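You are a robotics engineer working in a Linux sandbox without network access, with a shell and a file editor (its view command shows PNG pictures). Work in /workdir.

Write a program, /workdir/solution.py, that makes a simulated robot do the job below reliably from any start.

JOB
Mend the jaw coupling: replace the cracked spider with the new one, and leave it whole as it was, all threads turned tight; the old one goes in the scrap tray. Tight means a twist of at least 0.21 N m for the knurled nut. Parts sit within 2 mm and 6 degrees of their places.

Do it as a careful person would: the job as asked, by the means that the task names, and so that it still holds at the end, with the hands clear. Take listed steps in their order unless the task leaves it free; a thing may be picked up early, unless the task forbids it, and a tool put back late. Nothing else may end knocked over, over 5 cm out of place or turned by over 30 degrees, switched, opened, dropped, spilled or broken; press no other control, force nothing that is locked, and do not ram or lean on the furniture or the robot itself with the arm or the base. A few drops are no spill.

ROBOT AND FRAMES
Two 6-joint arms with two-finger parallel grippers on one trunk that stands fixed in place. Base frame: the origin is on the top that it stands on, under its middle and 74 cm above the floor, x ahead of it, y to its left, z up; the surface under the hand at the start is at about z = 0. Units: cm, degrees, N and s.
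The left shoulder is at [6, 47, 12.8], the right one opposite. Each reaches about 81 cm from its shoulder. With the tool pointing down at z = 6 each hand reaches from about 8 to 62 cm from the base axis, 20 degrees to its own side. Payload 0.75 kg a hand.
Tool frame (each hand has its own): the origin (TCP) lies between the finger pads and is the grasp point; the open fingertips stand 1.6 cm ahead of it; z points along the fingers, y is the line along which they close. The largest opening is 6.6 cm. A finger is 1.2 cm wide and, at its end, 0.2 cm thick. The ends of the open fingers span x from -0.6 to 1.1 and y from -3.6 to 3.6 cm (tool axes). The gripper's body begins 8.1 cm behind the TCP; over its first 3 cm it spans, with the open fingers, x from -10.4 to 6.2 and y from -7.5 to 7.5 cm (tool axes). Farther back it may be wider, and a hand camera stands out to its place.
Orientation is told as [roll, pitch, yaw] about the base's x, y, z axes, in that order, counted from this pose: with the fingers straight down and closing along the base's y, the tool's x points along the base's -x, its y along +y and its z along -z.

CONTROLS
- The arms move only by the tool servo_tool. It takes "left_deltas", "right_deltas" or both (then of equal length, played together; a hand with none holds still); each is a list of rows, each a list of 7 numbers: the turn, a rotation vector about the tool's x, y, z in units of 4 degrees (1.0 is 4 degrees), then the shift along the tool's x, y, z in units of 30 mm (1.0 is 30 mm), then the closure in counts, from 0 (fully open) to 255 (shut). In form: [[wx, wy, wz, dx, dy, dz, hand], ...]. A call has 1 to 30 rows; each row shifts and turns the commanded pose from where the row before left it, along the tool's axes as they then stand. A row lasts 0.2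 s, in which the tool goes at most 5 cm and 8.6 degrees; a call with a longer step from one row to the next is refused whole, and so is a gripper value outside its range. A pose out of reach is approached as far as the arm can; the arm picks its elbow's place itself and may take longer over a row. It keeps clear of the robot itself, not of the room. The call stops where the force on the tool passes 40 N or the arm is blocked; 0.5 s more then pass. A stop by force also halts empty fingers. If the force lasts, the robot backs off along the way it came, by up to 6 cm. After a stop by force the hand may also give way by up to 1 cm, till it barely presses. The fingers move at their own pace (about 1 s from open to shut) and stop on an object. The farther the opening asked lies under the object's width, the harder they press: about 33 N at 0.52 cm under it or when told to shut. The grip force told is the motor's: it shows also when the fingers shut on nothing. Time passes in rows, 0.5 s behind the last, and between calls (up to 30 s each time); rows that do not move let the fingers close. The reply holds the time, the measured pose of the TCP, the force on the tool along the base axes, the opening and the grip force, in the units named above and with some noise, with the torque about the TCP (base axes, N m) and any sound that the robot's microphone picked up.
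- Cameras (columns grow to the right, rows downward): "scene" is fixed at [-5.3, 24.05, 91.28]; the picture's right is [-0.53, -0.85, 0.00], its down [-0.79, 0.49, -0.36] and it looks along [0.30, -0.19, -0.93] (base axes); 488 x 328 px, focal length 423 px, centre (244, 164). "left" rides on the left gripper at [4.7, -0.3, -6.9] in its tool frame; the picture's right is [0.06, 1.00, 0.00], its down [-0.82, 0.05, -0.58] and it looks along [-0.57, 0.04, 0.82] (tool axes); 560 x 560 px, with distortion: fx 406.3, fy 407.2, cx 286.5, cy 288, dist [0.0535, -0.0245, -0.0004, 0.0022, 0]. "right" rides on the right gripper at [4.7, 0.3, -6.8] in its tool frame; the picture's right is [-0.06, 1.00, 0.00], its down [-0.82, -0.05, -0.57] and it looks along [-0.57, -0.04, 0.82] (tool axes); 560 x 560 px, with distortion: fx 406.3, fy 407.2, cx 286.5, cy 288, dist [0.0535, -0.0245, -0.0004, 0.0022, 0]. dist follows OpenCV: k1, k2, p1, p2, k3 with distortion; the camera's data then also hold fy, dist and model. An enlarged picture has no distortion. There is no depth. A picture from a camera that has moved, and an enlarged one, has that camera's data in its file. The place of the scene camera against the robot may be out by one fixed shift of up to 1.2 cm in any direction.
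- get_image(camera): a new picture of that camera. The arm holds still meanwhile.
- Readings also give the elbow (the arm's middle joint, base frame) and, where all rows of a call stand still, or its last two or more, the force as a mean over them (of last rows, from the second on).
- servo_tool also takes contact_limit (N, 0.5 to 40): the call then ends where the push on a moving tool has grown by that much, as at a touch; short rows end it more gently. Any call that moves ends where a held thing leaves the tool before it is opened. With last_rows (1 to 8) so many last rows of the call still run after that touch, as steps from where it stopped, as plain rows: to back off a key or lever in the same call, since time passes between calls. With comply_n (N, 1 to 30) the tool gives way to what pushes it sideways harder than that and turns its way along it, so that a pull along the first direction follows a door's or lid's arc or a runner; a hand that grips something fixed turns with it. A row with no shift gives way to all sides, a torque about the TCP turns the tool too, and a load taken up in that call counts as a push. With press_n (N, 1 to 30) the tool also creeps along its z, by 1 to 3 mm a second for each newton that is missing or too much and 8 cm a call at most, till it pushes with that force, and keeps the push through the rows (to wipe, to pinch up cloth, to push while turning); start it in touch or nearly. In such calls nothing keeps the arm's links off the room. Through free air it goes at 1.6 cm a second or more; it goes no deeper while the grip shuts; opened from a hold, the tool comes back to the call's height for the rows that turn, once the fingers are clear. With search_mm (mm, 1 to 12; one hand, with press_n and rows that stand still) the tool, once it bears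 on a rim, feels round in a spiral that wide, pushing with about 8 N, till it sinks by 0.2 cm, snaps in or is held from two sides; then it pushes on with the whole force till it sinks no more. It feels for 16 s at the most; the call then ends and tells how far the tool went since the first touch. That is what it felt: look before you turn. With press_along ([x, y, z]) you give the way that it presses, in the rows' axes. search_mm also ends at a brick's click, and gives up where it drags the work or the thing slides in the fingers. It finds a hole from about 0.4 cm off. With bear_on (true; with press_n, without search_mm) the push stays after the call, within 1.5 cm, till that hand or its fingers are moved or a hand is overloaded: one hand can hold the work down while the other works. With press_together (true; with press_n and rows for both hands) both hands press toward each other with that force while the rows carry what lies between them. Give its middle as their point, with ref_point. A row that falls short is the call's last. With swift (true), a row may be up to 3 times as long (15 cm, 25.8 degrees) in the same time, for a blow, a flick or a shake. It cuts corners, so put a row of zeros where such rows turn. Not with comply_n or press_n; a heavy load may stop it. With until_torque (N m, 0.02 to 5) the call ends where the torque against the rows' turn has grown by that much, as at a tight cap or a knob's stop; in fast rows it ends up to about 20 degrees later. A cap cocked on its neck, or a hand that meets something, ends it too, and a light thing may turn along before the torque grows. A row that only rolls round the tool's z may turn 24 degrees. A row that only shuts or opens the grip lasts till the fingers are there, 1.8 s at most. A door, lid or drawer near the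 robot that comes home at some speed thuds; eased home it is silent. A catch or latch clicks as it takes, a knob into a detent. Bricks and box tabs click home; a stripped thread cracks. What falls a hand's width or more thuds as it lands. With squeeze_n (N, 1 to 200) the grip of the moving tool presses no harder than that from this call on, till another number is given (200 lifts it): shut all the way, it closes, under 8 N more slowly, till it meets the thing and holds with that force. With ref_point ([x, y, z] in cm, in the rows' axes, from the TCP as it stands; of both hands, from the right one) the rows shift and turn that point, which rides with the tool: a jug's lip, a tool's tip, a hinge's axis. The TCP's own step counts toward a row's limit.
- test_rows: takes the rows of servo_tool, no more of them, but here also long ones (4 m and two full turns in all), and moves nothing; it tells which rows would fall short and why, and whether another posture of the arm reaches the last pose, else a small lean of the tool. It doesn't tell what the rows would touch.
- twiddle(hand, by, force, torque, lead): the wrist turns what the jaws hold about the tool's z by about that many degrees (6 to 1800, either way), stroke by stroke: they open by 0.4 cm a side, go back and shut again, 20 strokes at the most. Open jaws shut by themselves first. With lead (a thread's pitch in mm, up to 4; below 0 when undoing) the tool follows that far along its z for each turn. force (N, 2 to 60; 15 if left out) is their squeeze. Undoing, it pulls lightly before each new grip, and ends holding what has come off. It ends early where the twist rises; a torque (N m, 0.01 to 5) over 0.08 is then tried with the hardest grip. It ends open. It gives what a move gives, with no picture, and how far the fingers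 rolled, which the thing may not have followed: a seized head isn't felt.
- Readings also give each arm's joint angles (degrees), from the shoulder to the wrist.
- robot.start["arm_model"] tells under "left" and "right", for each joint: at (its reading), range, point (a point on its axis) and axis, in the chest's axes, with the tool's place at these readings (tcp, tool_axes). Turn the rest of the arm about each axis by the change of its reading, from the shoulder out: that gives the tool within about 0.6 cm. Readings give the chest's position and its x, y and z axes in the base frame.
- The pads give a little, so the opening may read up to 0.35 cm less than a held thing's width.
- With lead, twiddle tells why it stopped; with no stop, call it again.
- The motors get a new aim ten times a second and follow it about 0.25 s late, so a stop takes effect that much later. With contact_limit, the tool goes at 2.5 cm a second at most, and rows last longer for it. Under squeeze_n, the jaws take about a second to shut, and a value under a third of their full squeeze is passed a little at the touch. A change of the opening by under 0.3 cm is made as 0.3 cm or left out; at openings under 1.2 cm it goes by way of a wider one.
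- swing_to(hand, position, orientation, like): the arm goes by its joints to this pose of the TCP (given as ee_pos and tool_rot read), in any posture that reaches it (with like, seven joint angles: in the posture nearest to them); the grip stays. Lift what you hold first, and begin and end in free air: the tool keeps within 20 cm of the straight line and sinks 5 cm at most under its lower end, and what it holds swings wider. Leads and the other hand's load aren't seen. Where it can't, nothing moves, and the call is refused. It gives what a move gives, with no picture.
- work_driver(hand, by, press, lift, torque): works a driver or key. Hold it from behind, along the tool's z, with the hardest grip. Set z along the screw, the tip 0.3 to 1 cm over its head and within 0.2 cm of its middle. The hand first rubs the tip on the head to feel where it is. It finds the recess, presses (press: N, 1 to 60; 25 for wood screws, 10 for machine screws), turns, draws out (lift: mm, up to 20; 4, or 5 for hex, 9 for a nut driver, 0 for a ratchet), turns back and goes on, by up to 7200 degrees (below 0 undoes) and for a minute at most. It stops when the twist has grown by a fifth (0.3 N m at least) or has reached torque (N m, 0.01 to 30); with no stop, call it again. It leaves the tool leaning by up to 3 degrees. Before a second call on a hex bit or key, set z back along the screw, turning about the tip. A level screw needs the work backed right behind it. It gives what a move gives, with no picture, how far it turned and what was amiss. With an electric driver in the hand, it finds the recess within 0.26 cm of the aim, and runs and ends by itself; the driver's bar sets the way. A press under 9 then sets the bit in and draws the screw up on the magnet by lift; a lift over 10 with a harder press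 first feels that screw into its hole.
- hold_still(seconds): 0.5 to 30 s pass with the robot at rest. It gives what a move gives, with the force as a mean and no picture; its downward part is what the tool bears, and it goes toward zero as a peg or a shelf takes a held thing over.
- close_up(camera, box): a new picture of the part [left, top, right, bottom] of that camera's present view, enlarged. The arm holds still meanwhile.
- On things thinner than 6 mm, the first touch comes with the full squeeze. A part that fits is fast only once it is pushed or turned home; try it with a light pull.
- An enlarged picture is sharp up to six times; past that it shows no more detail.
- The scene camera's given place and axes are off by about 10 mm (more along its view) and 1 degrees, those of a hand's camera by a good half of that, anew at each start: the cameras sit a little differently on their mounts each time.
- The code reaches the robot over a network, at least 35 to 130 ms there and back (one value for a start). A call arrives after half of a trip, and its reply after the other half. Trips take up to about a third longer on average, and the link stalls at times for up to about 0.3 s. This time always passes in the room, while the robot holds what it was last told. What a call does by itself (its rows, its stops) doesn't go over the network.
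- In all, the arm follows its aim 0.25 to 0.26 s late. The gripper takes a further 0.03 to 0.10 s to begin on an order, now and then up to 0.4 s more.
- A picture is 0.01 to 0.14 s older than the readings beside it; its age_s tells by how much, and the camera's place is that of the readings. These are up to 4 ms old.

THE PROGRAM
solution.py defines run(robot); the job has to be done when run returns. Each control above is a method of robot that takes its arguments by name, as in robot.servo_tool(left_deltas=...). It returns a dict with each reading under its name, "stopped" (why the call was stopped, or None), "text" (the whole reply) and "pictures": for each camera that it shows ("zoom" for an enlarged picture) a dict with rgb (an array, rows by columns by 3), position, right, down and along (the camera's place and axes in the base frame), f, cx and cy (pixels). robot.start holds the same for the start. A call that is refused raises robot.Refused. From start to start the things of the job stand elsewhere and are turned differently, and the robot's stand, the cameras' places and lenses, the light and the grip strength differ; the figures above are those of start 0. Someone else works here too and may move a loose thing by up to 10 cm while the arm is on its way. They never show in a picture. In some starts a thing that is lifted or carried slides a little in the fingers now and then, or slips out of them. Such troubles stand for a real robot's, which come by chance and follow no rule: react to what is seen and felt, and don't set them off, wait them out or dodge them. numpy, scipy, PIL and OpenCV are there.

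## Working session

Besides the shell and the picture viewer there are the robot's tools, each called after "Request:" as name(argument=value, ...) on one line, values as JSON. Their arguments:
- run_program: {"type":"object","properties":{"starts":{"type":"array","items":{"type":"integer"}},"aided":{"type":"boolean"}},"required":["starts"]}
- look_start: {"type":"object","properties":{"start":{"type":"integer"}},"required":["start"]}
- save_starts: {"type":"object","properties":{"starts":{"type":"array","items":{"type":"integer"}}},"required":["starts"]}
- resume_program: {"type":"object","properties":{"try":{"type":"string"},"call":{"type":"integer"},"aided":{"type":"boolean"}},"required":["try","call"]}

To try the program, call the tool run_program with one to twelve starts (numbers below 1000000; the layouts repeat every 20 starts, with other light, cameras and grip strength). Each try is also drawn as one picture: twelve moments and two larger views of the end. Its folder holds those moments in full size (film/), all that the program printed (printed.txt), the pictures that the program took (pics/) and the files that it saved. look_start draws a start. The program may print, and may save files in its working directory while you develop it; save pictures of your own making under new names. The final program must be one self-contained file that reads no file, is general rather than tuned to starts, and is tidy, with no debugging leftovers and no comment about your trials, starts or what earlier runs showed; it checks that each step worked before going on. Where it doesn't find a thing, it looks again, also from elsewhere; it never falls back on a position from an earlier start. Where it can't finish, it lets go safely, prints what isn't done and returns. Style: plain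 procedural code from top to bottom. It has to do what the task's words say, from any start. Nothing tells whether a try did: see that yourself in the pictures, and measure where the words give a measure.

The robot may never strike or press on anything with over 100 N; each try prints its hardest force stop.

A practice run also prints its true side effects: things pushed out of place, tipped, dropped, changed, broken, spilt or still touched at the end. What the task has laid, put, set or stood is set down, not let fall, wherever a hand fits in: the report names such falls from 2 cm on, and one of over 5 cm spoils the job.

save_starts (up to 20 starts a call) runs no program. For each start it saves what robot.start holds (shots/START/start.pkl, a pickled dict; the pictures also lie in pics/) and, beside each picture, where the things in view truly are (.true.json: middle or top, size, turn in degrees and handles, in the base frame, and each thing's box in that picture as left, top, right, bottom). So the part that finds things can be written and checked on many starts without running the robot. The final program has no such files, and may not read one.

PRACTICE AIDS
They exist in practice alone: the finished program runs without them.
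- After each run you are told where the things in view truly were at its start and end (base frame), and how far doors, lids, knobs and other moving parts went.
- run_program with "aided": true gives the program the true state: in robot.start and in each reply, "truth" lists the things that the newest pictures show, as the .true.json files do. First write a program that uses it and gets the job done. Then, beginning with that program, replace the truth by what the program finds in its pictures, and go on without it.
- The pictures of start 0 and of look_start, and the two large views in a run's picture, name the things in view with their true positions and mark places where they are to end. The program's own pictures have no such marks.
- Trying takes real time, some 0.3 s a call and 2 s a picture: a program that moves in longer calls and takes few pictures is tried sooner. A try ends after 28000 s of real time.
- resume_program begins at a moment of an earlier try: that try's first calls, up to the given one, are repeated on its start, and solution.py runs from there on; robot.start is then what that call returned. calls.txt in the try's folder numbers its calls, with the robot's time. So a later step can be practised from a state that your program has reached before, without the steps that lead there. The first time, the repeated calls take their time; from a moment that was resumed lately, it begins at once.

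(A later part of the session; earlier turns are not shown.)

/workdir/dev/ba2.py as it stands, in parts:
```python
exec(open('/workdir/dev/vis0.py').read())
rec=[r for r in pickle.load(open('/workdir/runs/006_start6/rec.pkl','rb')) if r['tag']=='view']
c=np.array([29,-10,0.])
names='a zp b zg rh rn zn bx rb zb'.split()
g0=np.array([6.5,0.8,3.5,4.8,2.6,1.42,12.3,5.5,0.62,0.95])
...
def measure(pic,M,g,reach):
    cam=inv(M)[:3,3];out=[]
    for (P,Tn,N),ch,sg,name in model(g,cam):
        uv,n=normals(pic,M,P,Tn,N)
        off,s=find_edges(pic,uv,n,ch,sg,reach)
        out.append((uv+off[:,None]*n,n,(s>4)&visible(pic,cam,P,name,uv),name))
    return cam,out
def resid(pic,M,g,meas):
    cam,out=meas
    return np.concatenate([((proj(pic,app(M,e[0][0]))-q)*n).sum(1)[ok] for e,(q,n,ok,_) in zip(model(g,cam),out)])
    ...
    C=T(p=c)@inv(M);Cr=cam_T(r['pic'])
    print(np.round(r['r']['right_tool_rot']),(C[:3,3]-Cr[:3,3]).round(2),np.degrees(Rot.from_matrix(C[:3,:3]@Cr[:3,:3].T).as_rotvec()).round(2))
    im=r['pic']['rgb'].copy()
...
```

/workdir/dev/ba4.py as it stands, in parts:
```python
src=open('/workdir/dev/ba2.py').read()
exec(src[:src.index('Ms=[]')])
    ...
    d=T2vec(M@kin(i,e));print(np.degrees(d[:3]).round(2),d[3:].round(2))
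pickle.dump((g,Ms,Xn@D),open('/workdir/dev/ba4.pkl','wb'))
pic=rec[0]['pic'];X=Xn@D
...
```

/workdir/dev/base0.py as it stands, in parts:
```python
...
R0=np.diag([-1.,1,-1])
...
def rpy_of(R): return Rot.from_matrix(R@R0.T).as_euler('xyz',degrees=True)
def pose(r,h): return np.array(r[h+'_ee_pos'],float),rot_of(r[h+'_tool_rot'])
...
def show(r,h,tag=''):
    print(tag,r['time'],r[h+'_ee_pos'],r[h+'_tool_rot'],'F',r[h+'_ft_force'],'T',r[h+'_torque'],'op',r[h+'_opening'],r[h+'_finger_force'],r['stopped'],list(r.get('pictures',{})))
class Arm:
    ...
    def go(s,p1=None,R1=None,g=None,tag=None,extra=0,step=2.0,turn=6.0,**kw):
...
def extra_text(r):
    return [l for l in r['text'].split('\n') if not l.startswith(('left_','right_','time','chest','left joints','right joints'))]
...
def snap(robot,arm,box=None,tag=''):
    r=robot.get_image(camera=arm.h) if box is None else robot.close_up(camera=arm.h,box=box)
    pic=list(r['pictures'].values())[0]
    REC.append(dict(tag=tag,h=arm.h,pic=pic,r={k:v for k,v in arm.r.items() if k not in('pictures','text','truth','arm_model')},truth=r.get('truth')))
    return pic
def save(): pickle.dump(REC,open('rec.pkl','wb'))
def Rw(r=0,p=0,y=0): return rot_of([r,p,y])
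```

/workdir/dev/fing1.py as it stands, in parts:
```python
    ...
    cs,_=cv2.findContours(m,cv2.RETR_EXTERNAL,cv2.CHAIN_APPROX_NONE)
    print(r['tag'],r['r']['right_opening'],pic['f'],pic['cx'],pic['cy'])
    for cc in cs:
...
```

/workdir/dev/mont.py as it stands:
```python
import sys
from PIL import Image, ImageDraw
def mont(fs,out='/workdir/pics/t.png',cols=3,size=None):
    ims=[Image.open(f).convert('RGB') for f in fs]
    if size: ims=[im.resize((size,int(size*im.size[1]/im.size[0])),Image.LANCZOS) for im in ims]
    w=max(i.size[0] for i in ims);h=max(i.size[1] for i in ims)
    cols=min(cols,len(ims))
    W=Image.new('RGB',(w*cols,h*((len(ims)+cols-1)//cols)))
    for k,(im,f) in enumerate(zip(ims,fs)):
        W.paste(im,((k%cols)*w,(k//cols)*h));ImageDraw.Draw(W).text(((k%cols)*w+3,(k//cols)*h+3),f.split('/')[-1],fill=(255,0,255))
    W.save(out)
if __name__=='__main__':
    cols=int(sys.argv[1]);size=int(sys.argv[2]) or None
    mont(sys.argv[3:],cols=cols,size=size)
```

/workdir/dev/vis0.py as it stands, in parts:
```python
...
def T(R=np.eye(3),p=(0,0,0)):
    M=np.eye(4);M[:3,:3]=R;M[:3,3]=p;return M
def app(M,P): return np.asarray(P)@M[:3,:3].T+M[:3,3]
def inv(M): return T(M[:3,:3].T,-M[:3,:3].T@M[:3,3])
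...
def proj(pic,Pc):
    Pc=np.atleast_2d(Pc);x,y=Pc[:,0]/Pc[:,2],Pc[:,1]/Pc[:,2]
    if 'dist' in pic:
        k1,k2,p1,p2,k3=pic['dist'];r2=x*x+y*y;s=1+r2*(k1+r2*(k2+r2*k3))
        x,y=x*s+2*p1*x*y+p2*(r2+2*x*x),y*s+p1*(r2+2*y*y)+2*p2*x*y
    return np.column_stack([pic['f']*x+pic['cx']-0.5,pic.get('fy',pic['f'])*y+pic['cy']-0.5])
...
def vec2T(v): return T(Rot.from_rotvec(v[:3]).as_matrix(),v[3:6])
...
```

```bash
cd /workdir; cat > dev/exp_lib.py <<'EOF'
src=open('/workdir/dev/ba2.py').read()
exec(open('/workdir/dev/vis0.py').read())
exec(src[src.index("names='a"):src.index('Ms=[]')])
G,_,XC=pickle.load(open('/workdir/dev/ba4.pkl','rb'))
C0=np.array([29,-10,0.])
def fixfit(pic,M):
    for reach in (12,6,3):
        me=measure(pic,M,G,reach)
        s=least_squares(lambda v:resid(pic,M@vec2T(v),G,me),np.zeros(6),loss='soft_l1',f_scale=reach/6,max_nfev=8);M=M@vec2T(s.x)
    return M,np.median(np.abs(s.fun)),len(s.fun)
def readT(a):
    p,R=pose(a.r,a.h);return T(R,p)
def settle(a,goal,tol=0.05,n=8,tag=None):
    for k in range(n):
        M=readT(a);e=goal[:3,3]-M[:3,3];w=Rot.from_matrix(goal[:3,:3]@M[:3,:3].T).as_rotvec()
        if np.abs(e[:2]).max()<tol and abs(e[2])<2*tol: break
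        a.go(a.cp+e*0.8,Rot.from_rotvec(w*0.3).as_matrix()@a.cR,step=0.5)
    M=readT(a);e=goal[:3,3]-M[:3,3]
    if tag: print(tag,'settle',k,e.round(2),np.degrees(Rot.from_matrix(goal[:3,:3]@M[:3,:3].T).as_rotvec()).round(1))
def tell(r,tag,h='right'):
    print(tag,r['time'],r[h+'_ee_pos'],r[h+'_tool_rot'],'F',r[h+'_ft_force'],'T',r[h+'_torque'],'op',r[h+'_opening'],r[h+'_finger_force'],r['stopped'],extra_text(r))
def resync(a,r):
    a.r=r;a.cp,a.cR=pose(r,a.h)
def truth(robot,names=('knurled nut',)):
    t=robot.get_image(camera='scene')['truth']
    print('   truth',[(x['name'],x['centre'],x['yaw'],x['tilt']) for x in t if x['name'] in names])
EOF
cat > solution.py <<'EOF'
exec(open('/workdir/dev/exp_lib.py').read())
def run(robot):
    a=Arm(robot,'right')
    a.go(C0+[0,0,18],Rw(0,0,0),tag='mv',extra=2)
    E=T(Rot.from_rotvec(np.radians([1.7,.8,0.5])).as_matrix());E[:3,3]=C0+[0,0,18]-app(E,C0+[0,0,18])+[-.3,0.3,0.3]
    for z in (18,16,14.5):
        pic=snap(robot,a,tag='fix')
        M,m,n=fixfit(pic,inv(T(p=-C0)@E@readT(a)@XC))
        E=T(p=C0)@inv(M)@inv(XC)@inv(readT(a))
        Tt=E@readT(a);print('true tool',Tt[:3,3].round(2),rpy_of(Tt[:3,:3]).round(1),m,n)
        g=inv(E)@T(R0,C0+[0,0,z-1.5]);a.go(g[:3,3],g[:3,:3],step=0.5);settle(a,g,tag='hover')
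    pickle.dump(E,open('/workdir/dev/E6.pkl','wb'))
    snap(robot,a,tag='at nut')
    r=robot.twiddle(hand='right',by=-360,force=30,lead=-1.5);tell(r,'tw');resync(a,r);print(r['text'])
    snap(robot,a,tag='tw');truth(robot)
    r=robot.twiddle(hand='right',by=-360,force=30,lead=-1.5,torque=1.0);tell(r,'tw');resync(a,r)
    snap(robot,a,tag='tw');truth(robot)
    save()
EOF
```

```text
(no output)
```

Request:
run_program(starts=[6], aided=true)

```text
start 6: the program ran to its end; ended at 83 s after 24 calls; force stops 0; side effects: none; picture: runs/007_start6/film.png
truly, at the start (base frame, cm): new spider middle [15.5, -22.0, 0.8], turned 64.0 degrees; upper coupling hub middle [29.0, -10.0, 9.4], turned -90.0 degrees; knurled nut middle [29.0, -10.0, 11.7], turned -90.0 degrees; cracked spider middle [29.0, -10.0, 8.2], turned -90.0 degrees; scrap top [27.8, 8.1, 0.4], turned -68.0 degrees; leaflet middle [55.4, -2.2, 13.3], turned -105.0 degrees; scrap tray middle [27.8, 8.1, 1.5], turned -68.0 degrees
truly, at the end (base frame, cm): new spider middle [15.5, -22.0, 0.8], turned 64.0 degrees; upper coupling hub middle [29.0, -10.0, 9.4], turned -90.0 degrees; knurled nut middle [29.0, -10.0, 11.9], turned -92.0 degrees; cracked spider middle [29.0, -10.0, 8.2], turned -90.0 degrees; scrap top [27.8, 8.1, 0.4], turned -68.0 degrees; scrap tray middle [27.8, 8.1, 1.5], turned -68.0 degrees; leaflet middle [55.4, -2.2, 13.3], turned -105.0 degrees
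mv 3.0 cmd [ 29. -10.  18.] err [ 0.25 -0.28 -0.1 ] [-0.5  0.2 -0.1] F [-1.6, -2.8, -1.3] op 6.6 None []
true tool [ 28.98 -10.06  18.07] [ 1.2  1.  -0.6] 0.17486058179760228 205
hover settle 1 [-0.02 -0.02 -0.1 ] [-0.1  0.4 -0.2]
true tool [ 29.04 -10.03  16.59] [ 0.1 -0.4  0.1] 0.18912672730393923 191
hover settle 1 [-0.01 -0.01  0.  ] [ 0.1  0.3 -0.2]
true tool [ 29.05 -10.03  14.5 ] [-0.1 -0.3  0.1] 0.23735956897916632 181
hover settle 7 [-0.09  0.03 -0.11] [ 0.1 -0.2 -0. ]
tw 49.1 [29.02, -10.28, 13.01] [2.1, 0.6, 179.7] F [0.0, -1.8, 0.0] T [0.01, -0.04, 0.05] op 4.42 0.0 None ['fingers rolled: -360.0', 'strokes: 4']
time: 49.1
left_ee_pos: [30.04, 46.94, 32.42]
left_tool_rot: [0.1, 0.9, -0.2]
left_ft_force: [-0.2, 0.5, -0.6]
left_mean force: [0.0, 0.07, 0.15]
left_torque: [0.01, 0.0, -0.02]
left_opening: 6.6
left_finger_force: 0.1
left_joint angles: [0.2, -19.1, 0.0, 91.1, -0.2, 108.9, 0.0]
left_elbow: [1.8, 46.99, 43.13]
right_ee_pos: [29.02, -10.28, 13.01]
right_tool_rot: [2.1, 0.6, 179.7]
right_ft_force: [0.0, -1.8, 0.0]
right_mean force: [-1.14, -1.72, -0.73]
right_torque: [0.01, -0.04, 0.05]
right_opening: 4.42
right_finger_force: 0.0
right_joint angles: [58.7, 17.3, 0.0, 85.6, -1.7, 78.6, -120.7]
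right_elbow: [13.59, -34.49, 39.71]
chest position: [-0.01, -0.0, 12.79]
chest axes: [[1.0, 0.0, 0.0], [0.0, 1.0, 0.0], [0.0, 0.0, 1.0]]
fingers rolled: -360.0
strokes: 4
   truth [('knurled nut', [29.0, -10.0, 11.8], -90.0, 0)]
tw 82.8 [29.34, -10.26, 13.22] [2.5, 0.8, 178.2] F [-1.7, -1.3, -0.8] T [-0.01, -0.03, -0.02] op 4.4 0.0 None ['fingers rolled: -360.0', 'strokes: 3']
   truth [('knurled nut', [29.0, -10.0, 11.9], -92.0, 0)]
```

```bash
cd /workdir; tail -8 runs/007_start6/calls.txt; cat > solution.py <<'EOF'
exec(open('/workdir/dev/exp_lib.py').read())
import time
def run(robot):
    a=Arm(robot,'right')
    for k in range(3):
        t=time.time()
        r=robot.twiddle(hand='right',by=-1800,force=30,lead=-1.2);tell(r,'tw');resync(a,r);print(time.time()-t)
        snap(robot,a,tag='tw');truth(robot)
        if r['right_finger_force']>3: break
    save()
EOF
```

```text
17 15.9 s servo_tool
18 16.0 s get_image
19 49.1 s twiddle
20 49.2 s get_image
21 49.3 s get_image
22 82.8 s twiddle
23 82.9 s get_image
24 83.0 s get_image
```

Request:
resume_program(try="007_start6", call=22, aided=true)

```text
start 6: the program ran to its end; ended at 285 s after 9 calls; force stops 0; side effects: none; picture: runs/008_start6/film.png
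truly, at the start (base frame, cm): new spider middle [15.5, -22.0, 0.8], turned 64.0 degrees; upper coupling hub middle [29.0, -10.0, 9.4], turned -90.0 degrees; knurled nut middle [29.0, -10.0, 11.7], turned -90.0 degrees; cracked spider middle [29.0, -10.0, 8.2], turned -90.0 degrees; scrap top [27.8, 8.1, 0.4], turned -68.0 degrees; leaflet middle [55.4, -2.2, 13.3], turned -105.0 degrees; scrap tray middle [27.8, 8.1, 1.5], turned -68.0 degrees
truly, at the end (base frame, cm): new spider middle [15.5, -22.0, 0.8], turned 64.0 degrees; upper coupling hub middle [29.0, -10.0, 9.4], turned -90.0 degrees; knurled nut middle [29.0, -10.0, 12.4], turned 123.0 degrees; cracked spider middle [29.0, -10.0, 8.2], turned -90.0 degrees; scrap top [27.8, 8.1, 0.4], turned -68.0 degrees; scrap tray middle [27.8, 8.1, 1.5], turned -68.0 degrees; leaflet middle [55.4, -2.2, 13.3], turned -105.0 degrees
tw 158.5 [29.09, -10.3, 13.49] [3.0, -0.4, -154.8] F [-0.9, -0.5, 0.1] T [0.01, -0.01, -0.04] op 4.42 0.2 None ['fingers rolled: -930.0', 'strokes: 6']
56.33888602256775
   truth [('knurled nut', [29.0, -10.0, 12.3], 115.0, 0)]
tw 222.3 [29.19, -10.29, 13.89] [3.1, -1.2, -147.0] F [0.4, -0.2, -0.4] T [0.05, -0.06, 0.03] op 4.4 0.0 None ['fingers rolled: -730.0', 'strokes: 5']
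47.75882387161255
   truth [('knurled nut', [29.0, -10.0, 12.4], 123.0, 0)]
tw 284.9 [29.33, -10.11, 14.67] [3.3, -1.2, -148.6] F [-2.2, -2.3, -0.5] T [0.01, -0.03, 0.02] op 4.4 0.1 None ['fingers rolled: -720.0', 'strokes: 5']
42.60939598083496
   truth [('knurled nut', [29.0, -10.0, 12.4], 123.0, 0)]
```

```bash
cd /workdir; python3 dev/mont.py 3 420 runs/007_start6/pics/0{2,3}*_right.png runs/008_start6/pics/*_right.png; ls runs/007_start6/pics/0{2,3}*_right.png runs/008_start6/pics/*_right.png
```

```text
runs/007_start6/pics/020_right.png
runs/007_start6/pics/023_right.png
runs/007_start6/pics/027_right.png
runs/008_start6/pics/030_right.png
runs/008_start6/pics/034_right.png
runs/008_start6/pics/038_right.pngTraceback (most recent call last):
  File "/workdir/dev/mont.py", line 14, in <module>
    mont(sys.argv[3:],cols=cols,size=size)
    ~~~~^^^^^^^^^^^^^^^^^^^^^^^^^^^^^^^^^^
  File "/workdir/dev/mont.py", line 4, in mont
    ims=[Image.open(f).convert('RGB') for f in fs]
         ~~~~~~~~~~^^^
    fp = builtins.open(filename, "rb")
FileNotFoundError: [Errno 2] No such file or directory: 'runs/007_start6/pics/03*_right.png'
ls: cannot access 'runs/007_start6/pics/03*_right.png': No such file or directory
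```

View /workdir/pics/t.png

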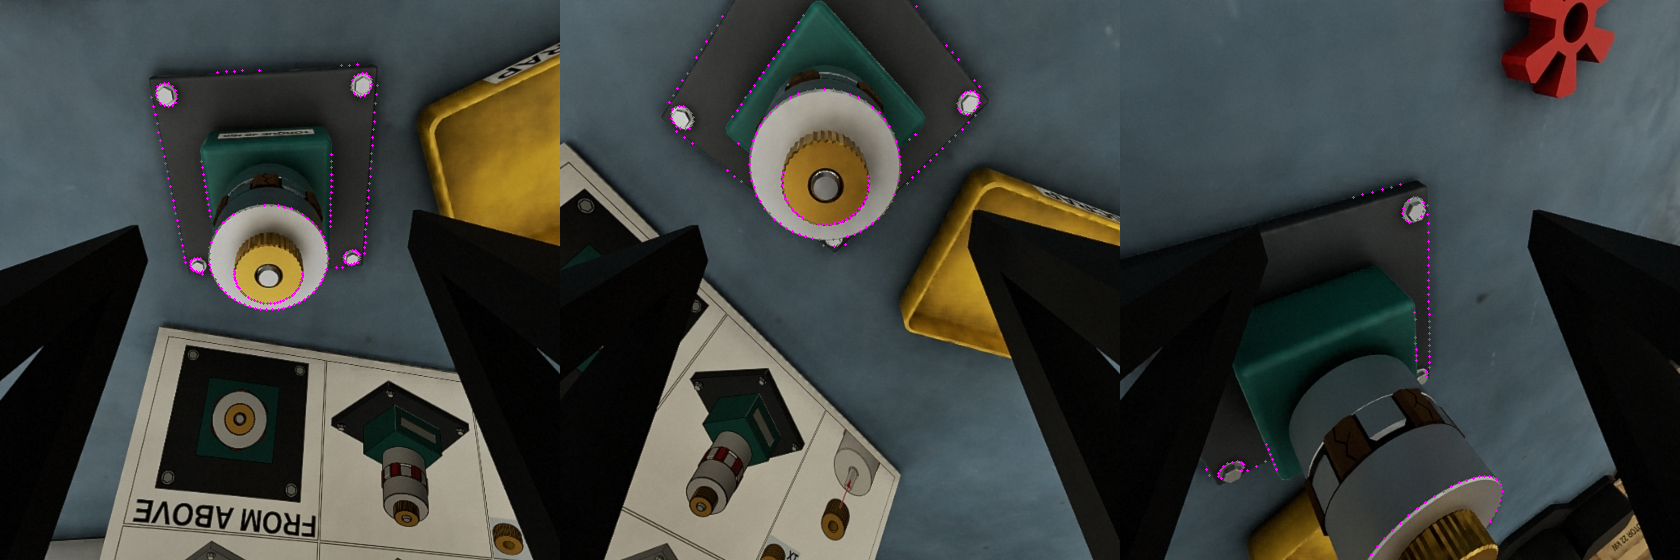

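```bash
cd /workdir; python3 dev/mont.py 3 420 runs/007_start6/pics/02*_right.png runs/008_start6/pics/*_right.png
```

```text
(no output)
```

View /workdir/pics/t.png

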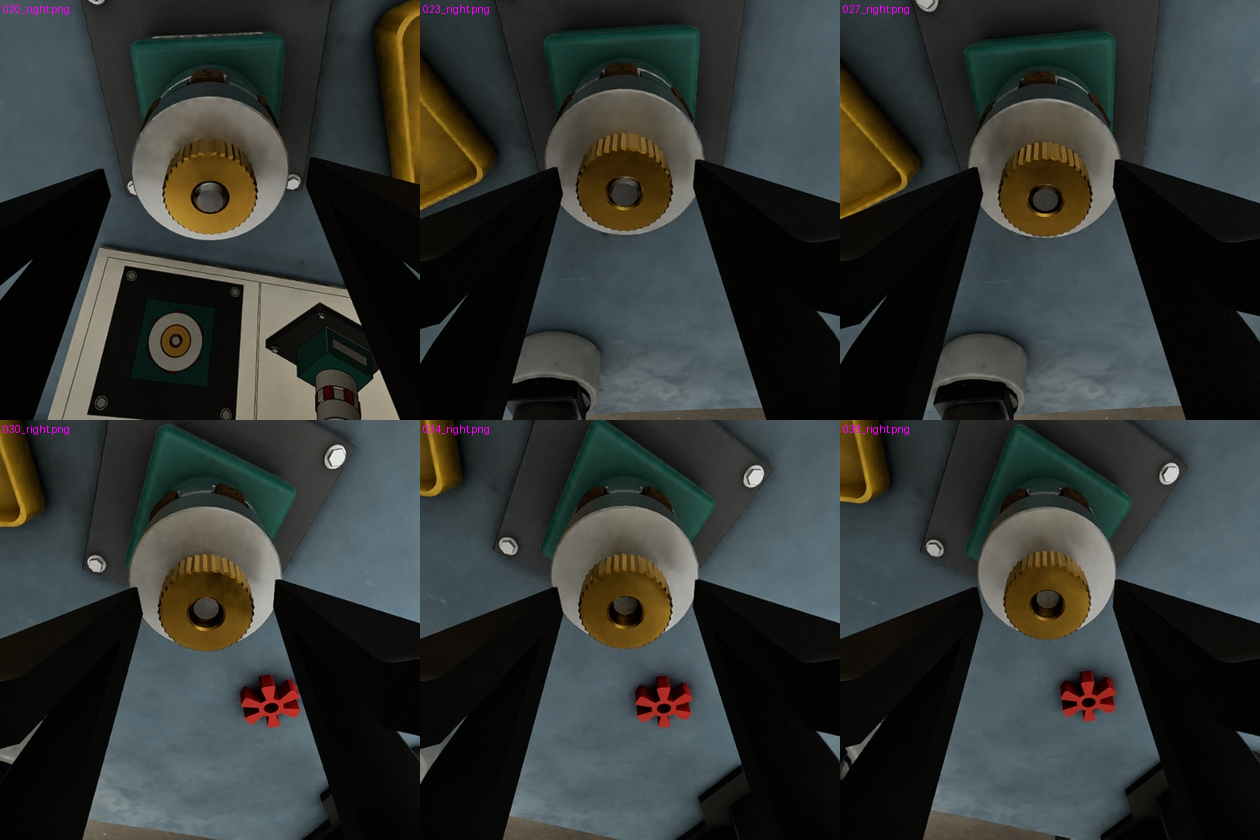

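```bash
cd /workdir; tail -10 runs/008_start6/calls.txt; cat > solution.py <<'EOF'
exec(open('/workdir/dev/exp_lib.py').read())
def run(robot):
    a=Arm(robot,'right');a.g=84
    E=pickle.load(open('/workdir/dev/E6.pkl','rb'))
    def goto(p,yaw=0,tag=None,fine=True,step=1.0,**kw):
        g=inv(E)@T(Rw(0,0,yaw),p);a.go(g[:3,3],g[:3,:3],step=step,**kw)
        if fine: settle(a,g,n=4,tag=tag)
        tell(a.r,tag)
    a.go(a.cp+[0,0,2],g=60)
    for y in (120,60,0): goto(C0+[0,0,16],y,'turn',fine=False)
    goto(C0+[0,0,13.5],0,'at nut',step=0.4)
    a.go(g=255,extra=6,tag='grip');snap(robot,a,tag='grip nut')
    a.go(a.cp+[0,0,1.0],step=0.2,tag='lift');truth(robot)
    a.go(a.cp+[0,0,2.0],step=0.3,tag='lift');truth(robot);snap(robot,a,tag='nut up')
    goto(C0+[-5,0,17],0,'side',fine=False);snap(robot,a,tag='nut side')
    goto([36,-22,17],0,'park',fine=False)
    goto([36,-22,3],0,'park',fine=False)
    a.go(a.cp+[0,0,-2],step=0.2,contact_limit=5,tag='down');truth(robot)
    a.go(g=60,extra=4,tag='open');resync(a,a.r);a.go(a.cp+[0,0,4],g=0);snap(robot,a,tag='nut table');truth(robot)
    goto([34,-20,17],0,'up',fine=False)
    goto(C0+[0,0,16],0,'over');snap(robot,a,tag='no nut');snap(robot,a,box=[160,70,400,310],tag='no nut z')
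    goto(C0+[0,0,10.9],0,'at hub',step=0.4);snap(robot,a,tag='at hub')
    a.go(g=255,extra=6,tag='grip');snap(robot,a,tag='grip hub')
    for k in range(6):
        a.go(a.cp+[0,0,1.0],step=0.2,tag='lift');truth(robot,('upper coupling hub','cracked spider'))
    snap(robot,a,tag='hub up')
    save()
EOF
```

```text
22 82.8 s twiddle
23 158.5 s twiddle
24 158.6 s get_image
25 158.7 s get_image
26 222.3 s twiddle
27 222.4 s get_image
28 222.5 s get_image
29 284.9 s twiddle
30 285.0 s get_image
31 285.1 s get_image
```

Request:
resume_program(try="008_start6", call=26, aided=true)

```text
start 6: the program ran to its end; ended at 288 s after 53 calls; force stops 0; side effects: wc hub is still touched; picture: runs/009_start6/film.png
truly, at the start (base frame, cm): new spider middle [15.5, -22.0, 0.8], turned 64.0 degrees; upper coupling hub middle [29.0, -10.0, 9.4], turned -90.0 degrees; knurled nut middle [29.0, -10.0, 11.7], turned -90.0 degrees; cracked spider middle [29.0, -10.0, 8.2], turned -90.0 degrees; scrap top [27.8, 8.1, 0.4], turned -68.0 degrees; leaflet middle [55.4, -2.2, 13.3], turned -105.0 degrees; scrap tray middle [27.8, 8.1, 1.5], turned -68.0 degrees
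truly, at the end (base frame, cm): new spider middle [15.5, -22.0, 0.8], turned 64.0 degrees; upper coupling hub middle [28.9, -10.4, 14.3], turned -85.0 degrees; knurled nut middle [36.5, -22.0, 0.6], turned 121.0 degrees; cracked spider middle [29.0, -10.0, 8.2], turned -89.0 degrees; scrap top [27.8, 8.1, 0.4], turned -68.0 degrees; scrap tray middle [27.8, 8.1, 1.5], turned -68.0 degrees; leaflet middle [55.4, -2.1, 13.3], turned -105.0 degrees
.82 32.8 None []
park 249.1 [36.24, -22.27, 16.83] [-1.9, 0.1, 0.8] F [0.6, -0.1, -2.8] T [0.0, -0.06, -0.07] op 2.82 32.4 None []
park 252.7 [36.56, -22.13, 3.98] [-1.0, -0.8, 1.1] F [-0.6, -0.1, 1.6] T [0.0, 0.06, -0.01] op 2.82 33.5 None []
down 255.3 cmd [ 36.6  -22.49   1.31] err [0.04 0.37 0.62] [0.7 0.  0.2] F [-0.9, -0.6, 4.9] op 2.82 None []
   truth [('knurled nut', [36.5, -21.9, 0.7], 121.0, 3)]
open 257.8 cmd [ 36.6  -22.49   1.31] err [0.06 0.33 0.63] [ 0.6 -0.1  0.3] F [-0.8, -0.3, 0.2] op 5.02 None []
   truth [('knurled nut', [36.5, -22.0, 0.6], 121.0, 0)]
up 262.1 [34.34, -20.66, 16.05] [-2.5, 0.1, 0.6] F [0.6, 0.0, -1.0] T [0.0, -0.02, -0.01] op 6.6 0.1 None []
over settle 3 [-0.08 -0.07 -0.14] [0.1 0.3 0.3]
over 268.5 [29.33, -10.13, 15.98] [-1.8, -1.1, 0.5] F [-1.4, -1.8, -1.2] T [0.04, 0.01, 0.01] op 6.6 0.0 None []
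at hub settle 3 [0.03 0.22 0.15] [ 0.3 -0.1  0.2]
at hub 275.4 [29.3, -10.57, 10.6] [-2.0, -0.7, 0.6] F [-0.3, -2.7, -0.9] T [0.05, 0.0, -0.01] op 6.6 0.0 None []
grip 277.9 cmd [ 29.19 -10.12  11.04] err [-0.14 -0.17 -0.42] [ 0.2  0.1 -0.3] F [-1.7, -0.4, 0.9] op 5.26 None []
lift 279.6 cmd [ 29.19 -10.12  12.04] err [-0.17 -0.12 -1.1 ] [-0.1  0.1 -0.4] F [1.2, 4.6, -6.3] op 5.26 None []
   truth [('upper coupling hub', [29.0, -10.0, 9.7], -85.0, 0), ('cracked spider', [29.0, -10.0, 8.3], -87.0, 0)]
lift 281.3 cmd [ 29.19 -10.12  13.04] err [-0.15 -0.14 -1.32] [-0.6  0.3 -0.4] F [1.1, 3.4, -5.4] op 5.26 None []
   truth [('upper coupling hub', [29.0, -10.0, 10.5], -85.0, 1), ('cracked spider', [29.0, -10.0, 8.9], -87.0, 2)]
lift 283.0 cmd [ 29.19 -10.12  14.04] err [-0.15 -0.12 -1.54] [-1.   0.6 -0.3] F [1.4, 3.9, -4.5] op 5.26 None []
   truth [('upper coupling hub', [29.0, -10.0, 11.3], -85.0, 1), ('cracked spider', [29.0, -10.0, 8.2], -89.0, 0)]
lift 284.7 cmd [ 29.19 -10.12  15.04] err [-0.18 -0.21 -1.64] [-1.3  0.7 -0.3] F [0.2, 2.0, -4.3] op 5.26 None []
   truth [('upper coupling hub', [29.0, -10.1, 12.2], -85.0, 2), ('cracked spider', [29.0, -10.0, 8.2], -89.0, 0)]
lift 286.5 cmd [ 29.19 -10.12  16.04] err [-0.31 -0.44 -1.59] [-1.5  0.8 -0.4] F [0.4, 0.0, -3.4] op 5.26 None []
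   truth [('upper coupling hub', [28.8, -10.3, 13.2], -85.0, 2), ('cracked spider', [29.0, -10.0, 8.2], -89.0, 0)]
lift 288.2 cmd [ 29.19 -10.12  17.04] err [-0.21 -0.5  -1.57] [-1.6  0.8 -0.4] F [0.6, 0.1, -3.1] op 5.26 None []
   truth [('upper coupling hub', [28.9, -10.4, 14.3], -85.0, 2), ('cracked spider', [29.0, -10.0, 8.2], -89.0, 0)]
```

```bash
cd /workdir; head -16 runs/009_start6/printed.txt | cut -c1-220; cat > dev/showrec.py <<'EOF'
import pickle,sys,cv2,numpy as np
rec=pickle.load(open(sys.argv[1]+'/rec.pkl','rb'))
cols=int(sys.argv[2]);sz=int(sys.argv[3]);sel=[int(x) for x in sys.argv[4:]] or range(len(rec))
ims=[]
for i in sel:
    im=rec[i]['pic']['rgb'];im=cv2.resize(im,(sz,sz*im.shape[0]//im.shape[1]),interpolation=cv2.INTER_AREA);im=np.vstack([im,np.zeros((sz-im.shape[0],sz,3),np.uint8)])
    cv2.putText(im,f"{i} {rec[i]['tag']}",(3,14),0,0.45,(255,0,255),1);ims.append(im)
while len(ims)%cols: ims.append(ims[0]*0)
cv2.imwrite('/workdir/pics/t.png',np.vstack([np.hstack(ims[i:i+cols]) for i in range(0,len(ims),cols)])[...,::-1])
EOF
python3 dev/showrec.py runs/009_start6 3 420; tail -3 runs/009_start6/calls.txt
```

```text
turn 227.4 [29.29, -10.1, 15.45] [0.6, 2.3, 121.2] F [0.7, 1.6, -0.6] T [-0.05, 0.02, 0.03] op 5.02 0.1 None []
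turn 230.2 [29.22, -10.2, 15.5] [-1.7, 1.6, 61.4] F [0.2, 0.1, -1.4] T [0.06, -0.04, 0.02] op 5.02 0.0 None []
turn 233.0 [29.27, -10.15, 15.53] [-2.0, -0.7, 1.4] F [1.3, 1.1, 0.8] T [-0.02, 0.05, 0.04] op 5.02 0.0 None []
at nut settle 2 [ 0.04 -0.03 -0.08] [-0.6  0.2 -0.1]
at nut 236.7 [29.25, -10.24, 13.42] [-1.1, -1.0, 0.9] F [0.3, 0.9, 1.2] T [-0.03, 0.0, 0.01] op 5.02 0.1 None []
grip 239.1 cmd [ 29.26 -10.33  12.81] err [-0.    0.08  0.59] [ 0.9 -0.4  0.4] F [-0.8, 1.0, 5.2] op 2.82 None []
lift 240.8 cmd [ 29.26 -10.33  13.81] err [-0.03  0.09 -0.25] [ 0.7 -0.3  0.4] F [1.3, 3.3, -2.3] op 2.82 None []
   truth [('knurled nut', [29.0, -10.0, 12.6], 123.0, 0)]
lift 242.9 cmd [ 29.26 -10.33  15.81] err [-0.16 -0.15 -0.73] [-0.6  0.5  0.2] F [-1.0, -0.8, -1.9] op 2.82 None []
   truth [('knurled nut', [28.8, -10.3, 14.1], 123.0, 2)]
side 244.9 [24.49, -10.16, 16.49] [-2.1, -0.6, 0.8] F [1.0, 2.4, 0.1] T [0.03, 0.0, 0.02] op 2.82 32.8 None []
park 249.1 [36.24, -22.27, 16.83] [-1.9, 0.1, 0.8] F [0.6, -0.1, -2.8] T [0.0, -0.06, -0.07] op 2.82 32.4 None []
park 252.7 [36.56, -22.13, 3.98] [-1.0, -0.8, 1.1] F [-0.6, -0.1, 1.6] T [0.0, 0.06, -0.01] op 2.82 33.5 None []
down 255.3 cmd [ 36.6  -22.49   1.31] err [0.04 0.37 0.62] [0.7 0.  0.2] F [-0.9, -0.6, 4.9] op 2.82 None []
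   truth [('knurled nut', [36.5, -21.9, 0.7], 121.0, 3)]
open 257.8 cmd [ 36.6  -22.49   1.31] err [0.06 0.33 0.63] [ 0.6 -0.1  0.3] F [-0.8, -0.3, 0.2] op 5.02 None []
77 288.2 s servo_tool
78 288.3 s get_image
79 288.4 s get_image
```

View /workdir/pics/t.png

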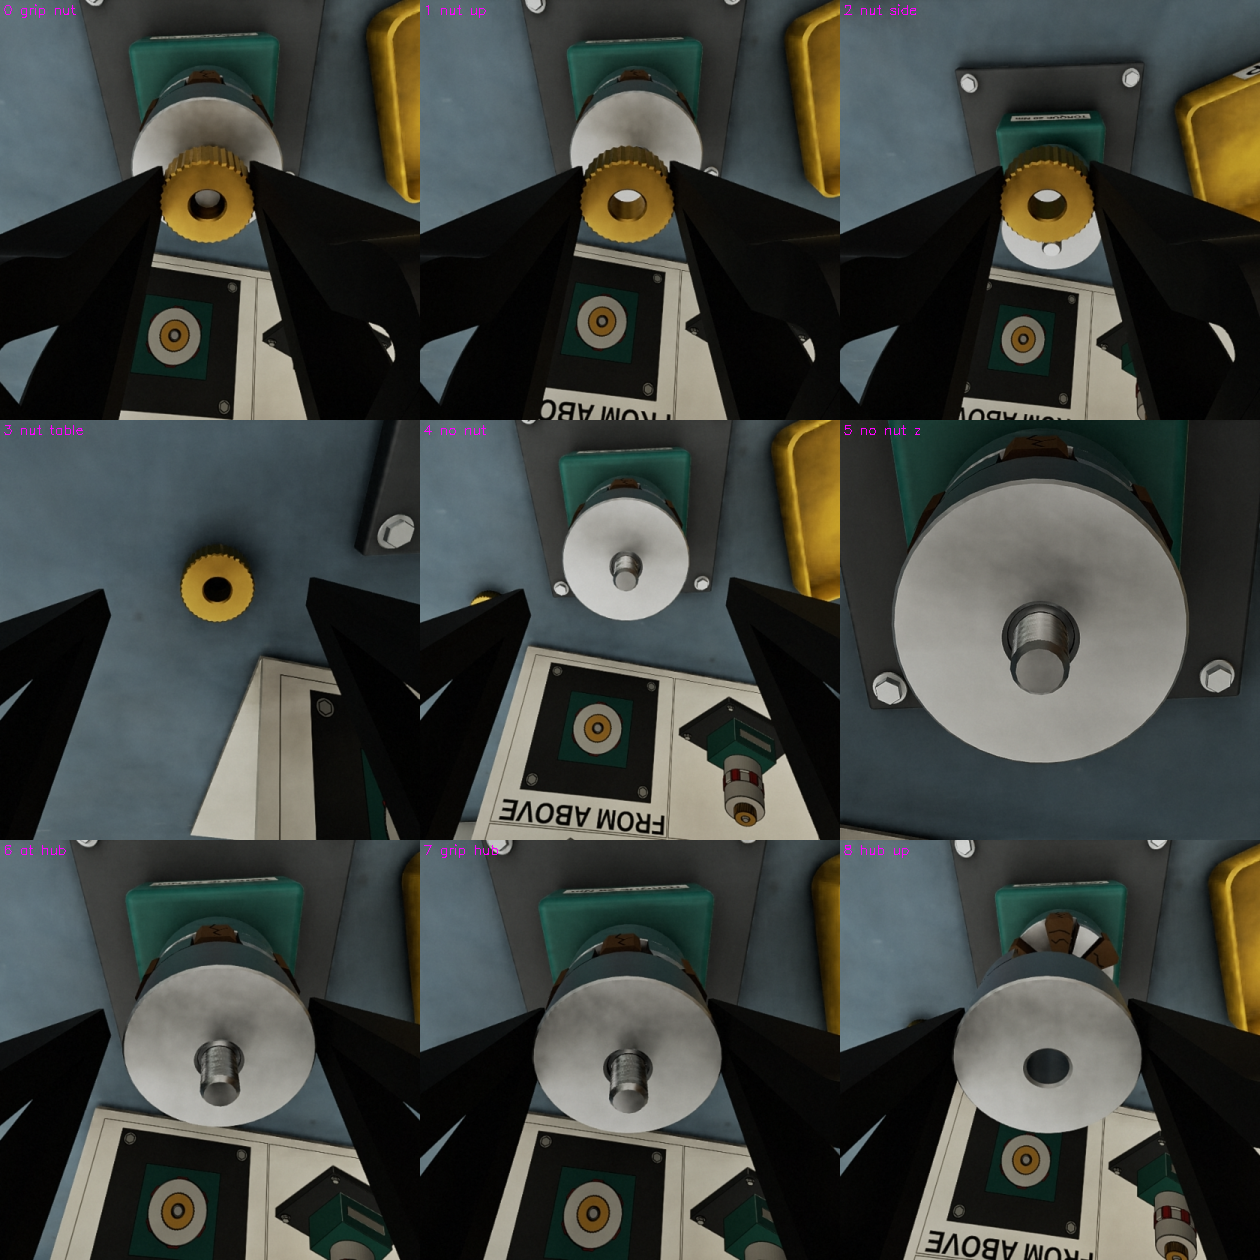

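```bash
cd /workdir; cat > solution.py <<'EOF'
exec(open('/workdir/dev/exp_lib.py').read())
def run(robot):
    a=Arm(robot,'right');a.g=255;a.cp=np.array([29.19,-10.12,17.04])
    E=pickle.load(open('/workdir/dev/E6.pkl','rb'))
    a.cR=(inv(E)@T(R0))[:3,:3]
    ALL=('upper coupling hub','cracked spider')
    def goto(p,yaw=0,tag=None,fine=True,step=1.0,pitch=0,**kw):
        g=inv(E)@T(Rw(0,pitch,yaw),p);a.go(g[:3,3],g[:3,:3],step=step,**kw)
        if fine: settle(a,g,n=4,tag=tag)
        tell(a.r,tag)
    goto(C0+[0,0,18],0,'up',fine=False)
    goto([27,-24,18],0,'park',fine=False)
    goto([27,-24,5.5],0,'park',fine=False)
    a.go(a.cp+[0,0,-3],step=0.2,contact_limit=6,tag='down');truth(robot,ALL)
    a.go(g=0,extra=4,tag='open');resync(a,a.r);a.go(a.cp+[0,0,4],g=0);snap(robot,a,tag='hub table');truth(robot,ALL)
    goto([19,-24,6],0,'hubside',fine=False,pitch=-20);snap(robot,a,tag='hub side')
    goto([25,-24,17],0,'up',fine=False)
    goto(C0+[0,0,16],0,'over');snap(robot,a,tag='spider');snap(robot,a,box=[170,50,390,270],tag='spider z')
    goto(C0+[0,0,14],30,'over');snap(robot,a,tag='spider')
    goto(C0+[0,0,9.3],30,'at sp',step=0.4);snap(robot,a,tag='at sp')
    a.go(g=255,extra=6,tag='grip',squeeze_n=15);snap(robot,a,tag='grip sp')
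    for k in range(3):
        a.go(a.cp+[0,0,2.3],step=0.2,tag='lift');truth(robot,ALL)
    snap(robot,a,tag='sp up')
    goto([27.8,7,16],30,'tray',fine=False)
    goto([27.8,7,4],30,'tray',fine=False)
    a.go(a.cp+[0,0,-3],step=0.2,contact_limit=6,tag='down');truth(robot,ALL)
    a.go(g=0,extra=4,tag='open');resync(a,a.r);a.go(a.cp+[0,0,4],g=0);snap(robot,a,tag='sp tray');truth(robot,ALL)
    goto([27.8,5,18],0,'tray',fine=False)
    for d,yaw,pitch in (([0,0,16],0,0),([0,0,18],0,25),([-5,0,16],0,0),([-8,0,12],0,-20),([0,0,18],45,0),([0,-5,16],90,0),([0,-8,12],90,-20)):
        goto(C0+d,yaw,'v',fine=False,pitch=pitch,extra=2);pic=snap(robot,a,tag='bare')
        u,v=proj(pic,app(inv(E@readT(a)@XC),C0+[0,0,9.3]))[0]
        snap(robot,a,box=[int(u-105),int(max(v-105,0)),int(u+105),int(max(v-105,0)+210)],tag='bare z')
    goto(C0+[0,-8,18],0,'v',fine=False)
    save()
EOF
```

```text
(no output)
```

Request:
resume_program(try="009_start6", call=77, aided=true)

```text
start 6: the program ran to its end; ended at 372 s after 65 calls; force stops 0; side effects: none; picture: runs/010_start6/film.png
truly, at the start (base frame, cm): new spider middle [15.5, -22.0, 0.8], turned 64.0 degrees; upper coupling hub middle [29.0, -10.0, 9.4], turned -90.0 degrees; knurled nut middle [29.0, -10.0, 11.7], turned -90.0 degrees; cracked spider middle [29.0, -10.0, 8.2], turned -90.0 degrees; scrap top [27.8, 8.1, 0.4], turned -68.0 degrees; leaflet middle [55.4, -2.2, 13.3], turned -105.0 degrees; scrap tray middle [27.8, 8.1, 1.5], turned -68.0 degrees
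truly, at the end (base frame, cm): new spider middle [15.5, -22.0, 0.8], turned 64.0 degrees; upper coupling hub middle [27.7, -24.4, 1.7], turned -87.0 degrees; knurled nut middle [36.5, -21.9, 0.6], turned 122.0 degrees; cracked spider middle [28.6, 4.1, 1.2], turned -89.0 degrees; scrap top [28.1, 8.0, 0.4], turned -67.0 degrees; leaflet middle [55.4, -2.1, 13.3], turned -105.0 degrees; scrap tray middle [28.1, 8.0, 1.5], turned -67.0 degrees
, 11.0], -88.0, 1)]
lift 333.4 cmd [ 29.37 -10.47  15.79] err [ 0.01 -0.15 -0.99] [-1.4  0.8 -0.2] F [-0.2, 0.8, -0.8] op 5.57 None []
   truth [('upper coupling hub', [27.7, -24.4, 1.7], -87.0, 0), ('cracked spider', [29.1, -10.4, 13.7], -88.0, 2)]
tray 337.4 [28.59, 3.92, 15.02] [-2.5, 0.6, 30.4] F [-1.4, -2.1, -0.6] T [0.03, 0.02, 0.06] op 5.57 12.7 None ['right hand out of reach, approached as far as the arm can: row 16 (row 16: the arm is stretched; short by 0.8 cm and 0.0 degrees)']
tray 340.6 [28.65, 3.74, 4.39] [-2.0, -0.4, 30.7] F [-1.6, -0.9, 13.1] T [-0.58, 0.01, -0.05] op 5.57 12.8 None []
down 342.7 cmd [28.01  6.42  0.32] err [ 0.72 -2.53  4.15] [ 1.  -0.9 -0.2] F [-0.4, -0.3, 4.2] op 5.57 stopped in row 7 (right hand): the force on the tool changed by as much as was asked; the commanded pose now lies on the row's line, as far along as the tool got ["stopped in row 7 (right hand): the force on the tool changed by as much as was asked; the commanded pose now lies on the row's line, as far along as the tool got"]
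   truth [('upper coupling hub', [27.7, -24.4, 1.7], -87.0, 0), ('cracked spider', [28.6, 4.2, 3.2], -89.0, 1)]
open 344.6 cmd [28.01  6.42  0.32] err [ 0.63 -2.48  4.17] [ 1.1 -0.8 -0.2] F [0.6, 0.8, -0.2] op 6.56 None []
   truth [('upper coupling hub', [27.7, -24.4, 1.7], -87.0, 0), ('cracked spider', [28.6, 4.1, 1.2], -89.0, 0)]
tray 348.1 [28.28, 4.21, 15.64] [-1.5, -1.1, 7.3] F [-1.3, -1.8, -0.3] T [0.09, 0.01, 0.03] op 6.58 0.0 None ['right hand out of reach, approached as far as the arm can: row 8 (row 8: the arm is stretched; short by 1.2 cm and 3.0 degrees)']
v 352.3 [31.22, -10.33, 13.23] [-1.8, -0.6, 7.3] F [2.0, 3.3, 0.3] T [-0.06, -0.02, -0.01] op 6.58 0.0 None []
v 354.5 [31.06, -10.45, 15.83] [-1.4, 23.8, 7.0] F [-3.4, -3.8, -1.6] T [-0.01, -0.04, 0.01] op 6.58 0.0 None []
v 357.0 [26.55, -11.13, 13.19] [-1.4, -0.7, 7.7] F [1.3, 3.0, 0.5] T [0.0, 0.02, 0.01] op 6.58 0.1 None []
v 359.4 [23.69, -11.58, 9.43] [-2.1, -20.8, 7.9] F [0.9, 2.4, -0.5] T [-0.02, 0.03, 0.01] op 6.58 0.1 None []
v 362.8 [30.95, -10.57, 15.75] [-1.7, 0.2, 52.3] F [-1.2, -2.1, -0.7] T [0.04, -0.02, 0.0] op 6.58 0.0 None []
v 365.6 [31.85, -15.26, 13.58] [-0.5, 1.7, 97.5] F [1.5, 2.5, 0.0] T [0.03, -0.02, -0.04] op 6.58 0.1 None []
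v 368.1 [32.37, -18.53, 9.7] [-0.6, -18.6, 97.7] F [1.1, 2.9, 0.4] T [-0.04, 0.03, 0.04] op 6.58 0.1 None []
v 372.1 [32.28, -18.61, 15.84] [-1.1, -0.8, 7.6] F [-1.3, -2.9, -0.7] T [0.04, -0.01, 0.06] op 6.58 0.1 None []
```

```bash
cd /workdir; head -22 runs/010_start6/printed.txt | cut -c1-220; python3 dev/showrec.py runs/010_start6 3 420 0 1 2 3 4 5 6 7 8; cp pics/t.png pics/t2.png;  python3 dev/showrec.py runs/010_start6 3 500 10 12 14 16 18 22
```

```text
up 288.4 [28.96, -10.56, 16.28] [-3.6, 0.2, 0.6] F [-1.1, 0.8, -3.0] T [0.06, -0.03, -0.04] op 5.26 32.5 None []
park 292.0 [27.46, -24.24, 17.72] [-2.3, -0.2, 0.6] F [1.1, 3.3, -0.1] T [-0.01, 0.07, -0.03] op 5.26 32.8 None []
park 295.2 [27.55, -24.69, 5.8] [-1.6, -0.9, 0.8] F [0.5, 0.6, -0.7] T [-0.01, 0.06, -0.02] op 5.26 32.5 None []
down 298.9 cmd [ 27.59 -24.53   2.74] err [ 0.02 -0.13  0.33] [0.1 0.  0.1] F [0.0, 1.4, 0.2] op 5.26 stopped in row 15 (right hand): the force on the tool changed by as much as was asked; the commanded pose now lies on 
   truth [('upper coupling hub', [27.8, -24.4, 1.8], -87.0, 1), ('cracked spider', [28.9, -9.9, 8.2], -90.0, 0)]
open 300.8 cmd [ 27.59 -24.53   2.74] err [-0.04 -0.19  0.33] [-0.1  0.1  0. ] F [0.6, 0.2, 0.4] op 6.6 None []
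   truth [('upper coupling hub', [27.7, -24.4, 1.7], -87.0, 0), ('cracked spider', [28.9, -9.9, 8.2], -90.0, 0)]
hubside 304.4 [19.87, -24.56, 6.35] [-2.1, -20.9, 1.4] F [0.5, 1.7, -0.4] T [0.02, -0.01, 0.05] op 6.6 0.0 None []
up 307.7 [25.13, -24.39, 17.32] [-2.0, -1.1, 0.7] F [-1.4, -1.3, -1.2] T [0.05, -0.04, -0.03] op 6.6 0.1 None []
over settle 1 [ 0.    0.02 -0.08] [ 0.5  0.1 -0. ]
over 312.3 [29.25, -10.22, 15.92] [-2.2, -0.9, 0.8] F [-1.0, -2.4, 0.1] T [0.0, -0.03, 0.0] op 6.6 0.0 None []
over settle 3 [0.01 0.08 0.04] [0.3 0.1 0.2]
over 317.4 [29.27, -10.34, 13.8] [-2.2, 0.2, 30.6] F [0.3, -0.1, 0.7] T [0.0, 0.01, -0.02] op 6.6 0.0 None []
at sp settle 1 [ 0.02 -0.03 -0.04] [-0.2  0.3 -0. ]
at sp 321.3 [29.33, -10.37, 9.19] [-1.9, -0.2, 30.8] F [0.3, 0.6, 1.5] T [-0.04, 0.05, -0.04] op 6.6 0.1 None []
grip 324.1 cmd [ 29.37 -10.47   8.89] err [-0.07  0.14  0.26] [ 0.3 -0.3  0.1] F [-1.0, 0.9, 6.2] op 5.57 None []
lift 327.2 cmd [ 29.37 -10.47  11.19] err [-0.13  0.16 -0.84] [-0.6  0.5  0.2] F [1.5, 3.7, -4.8] op 5.57 None []
   truth [('upper coupling hub', [27.7, -24.4, 1.7], -87.0, 0), ('cracked spider', [29.0, -10.1, 9.3], -89.0, 1)]
lift 330.3 cmd [ 29.37 -10.47  13.49] err [-0.13  0.15 -1.43] [-1.   0.7  0.1] F [1.7, 6.5, -6.8] op 5.57 None []
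   truth [('upper coupling hub', [27.7, -24.4, 1.7], -87.0, 0), ('cracked spider', [29.0, -10.1, 11.0], -88.0, 1)]
lift 333.4 cmd [ 29.37 -10.47  15.79] err [ 0.01 -0.15 -0.99] [-1.4  0.8 -0.2] F [-0.2, 0.8, -0.8] op 5.57 None []
   truth [('upper coupling hub', [27.7, -24.4, 1.7], -87.0, 0), ('cracked spider', [29.1, -10.4, 13.7], -88.0, 2)]
```

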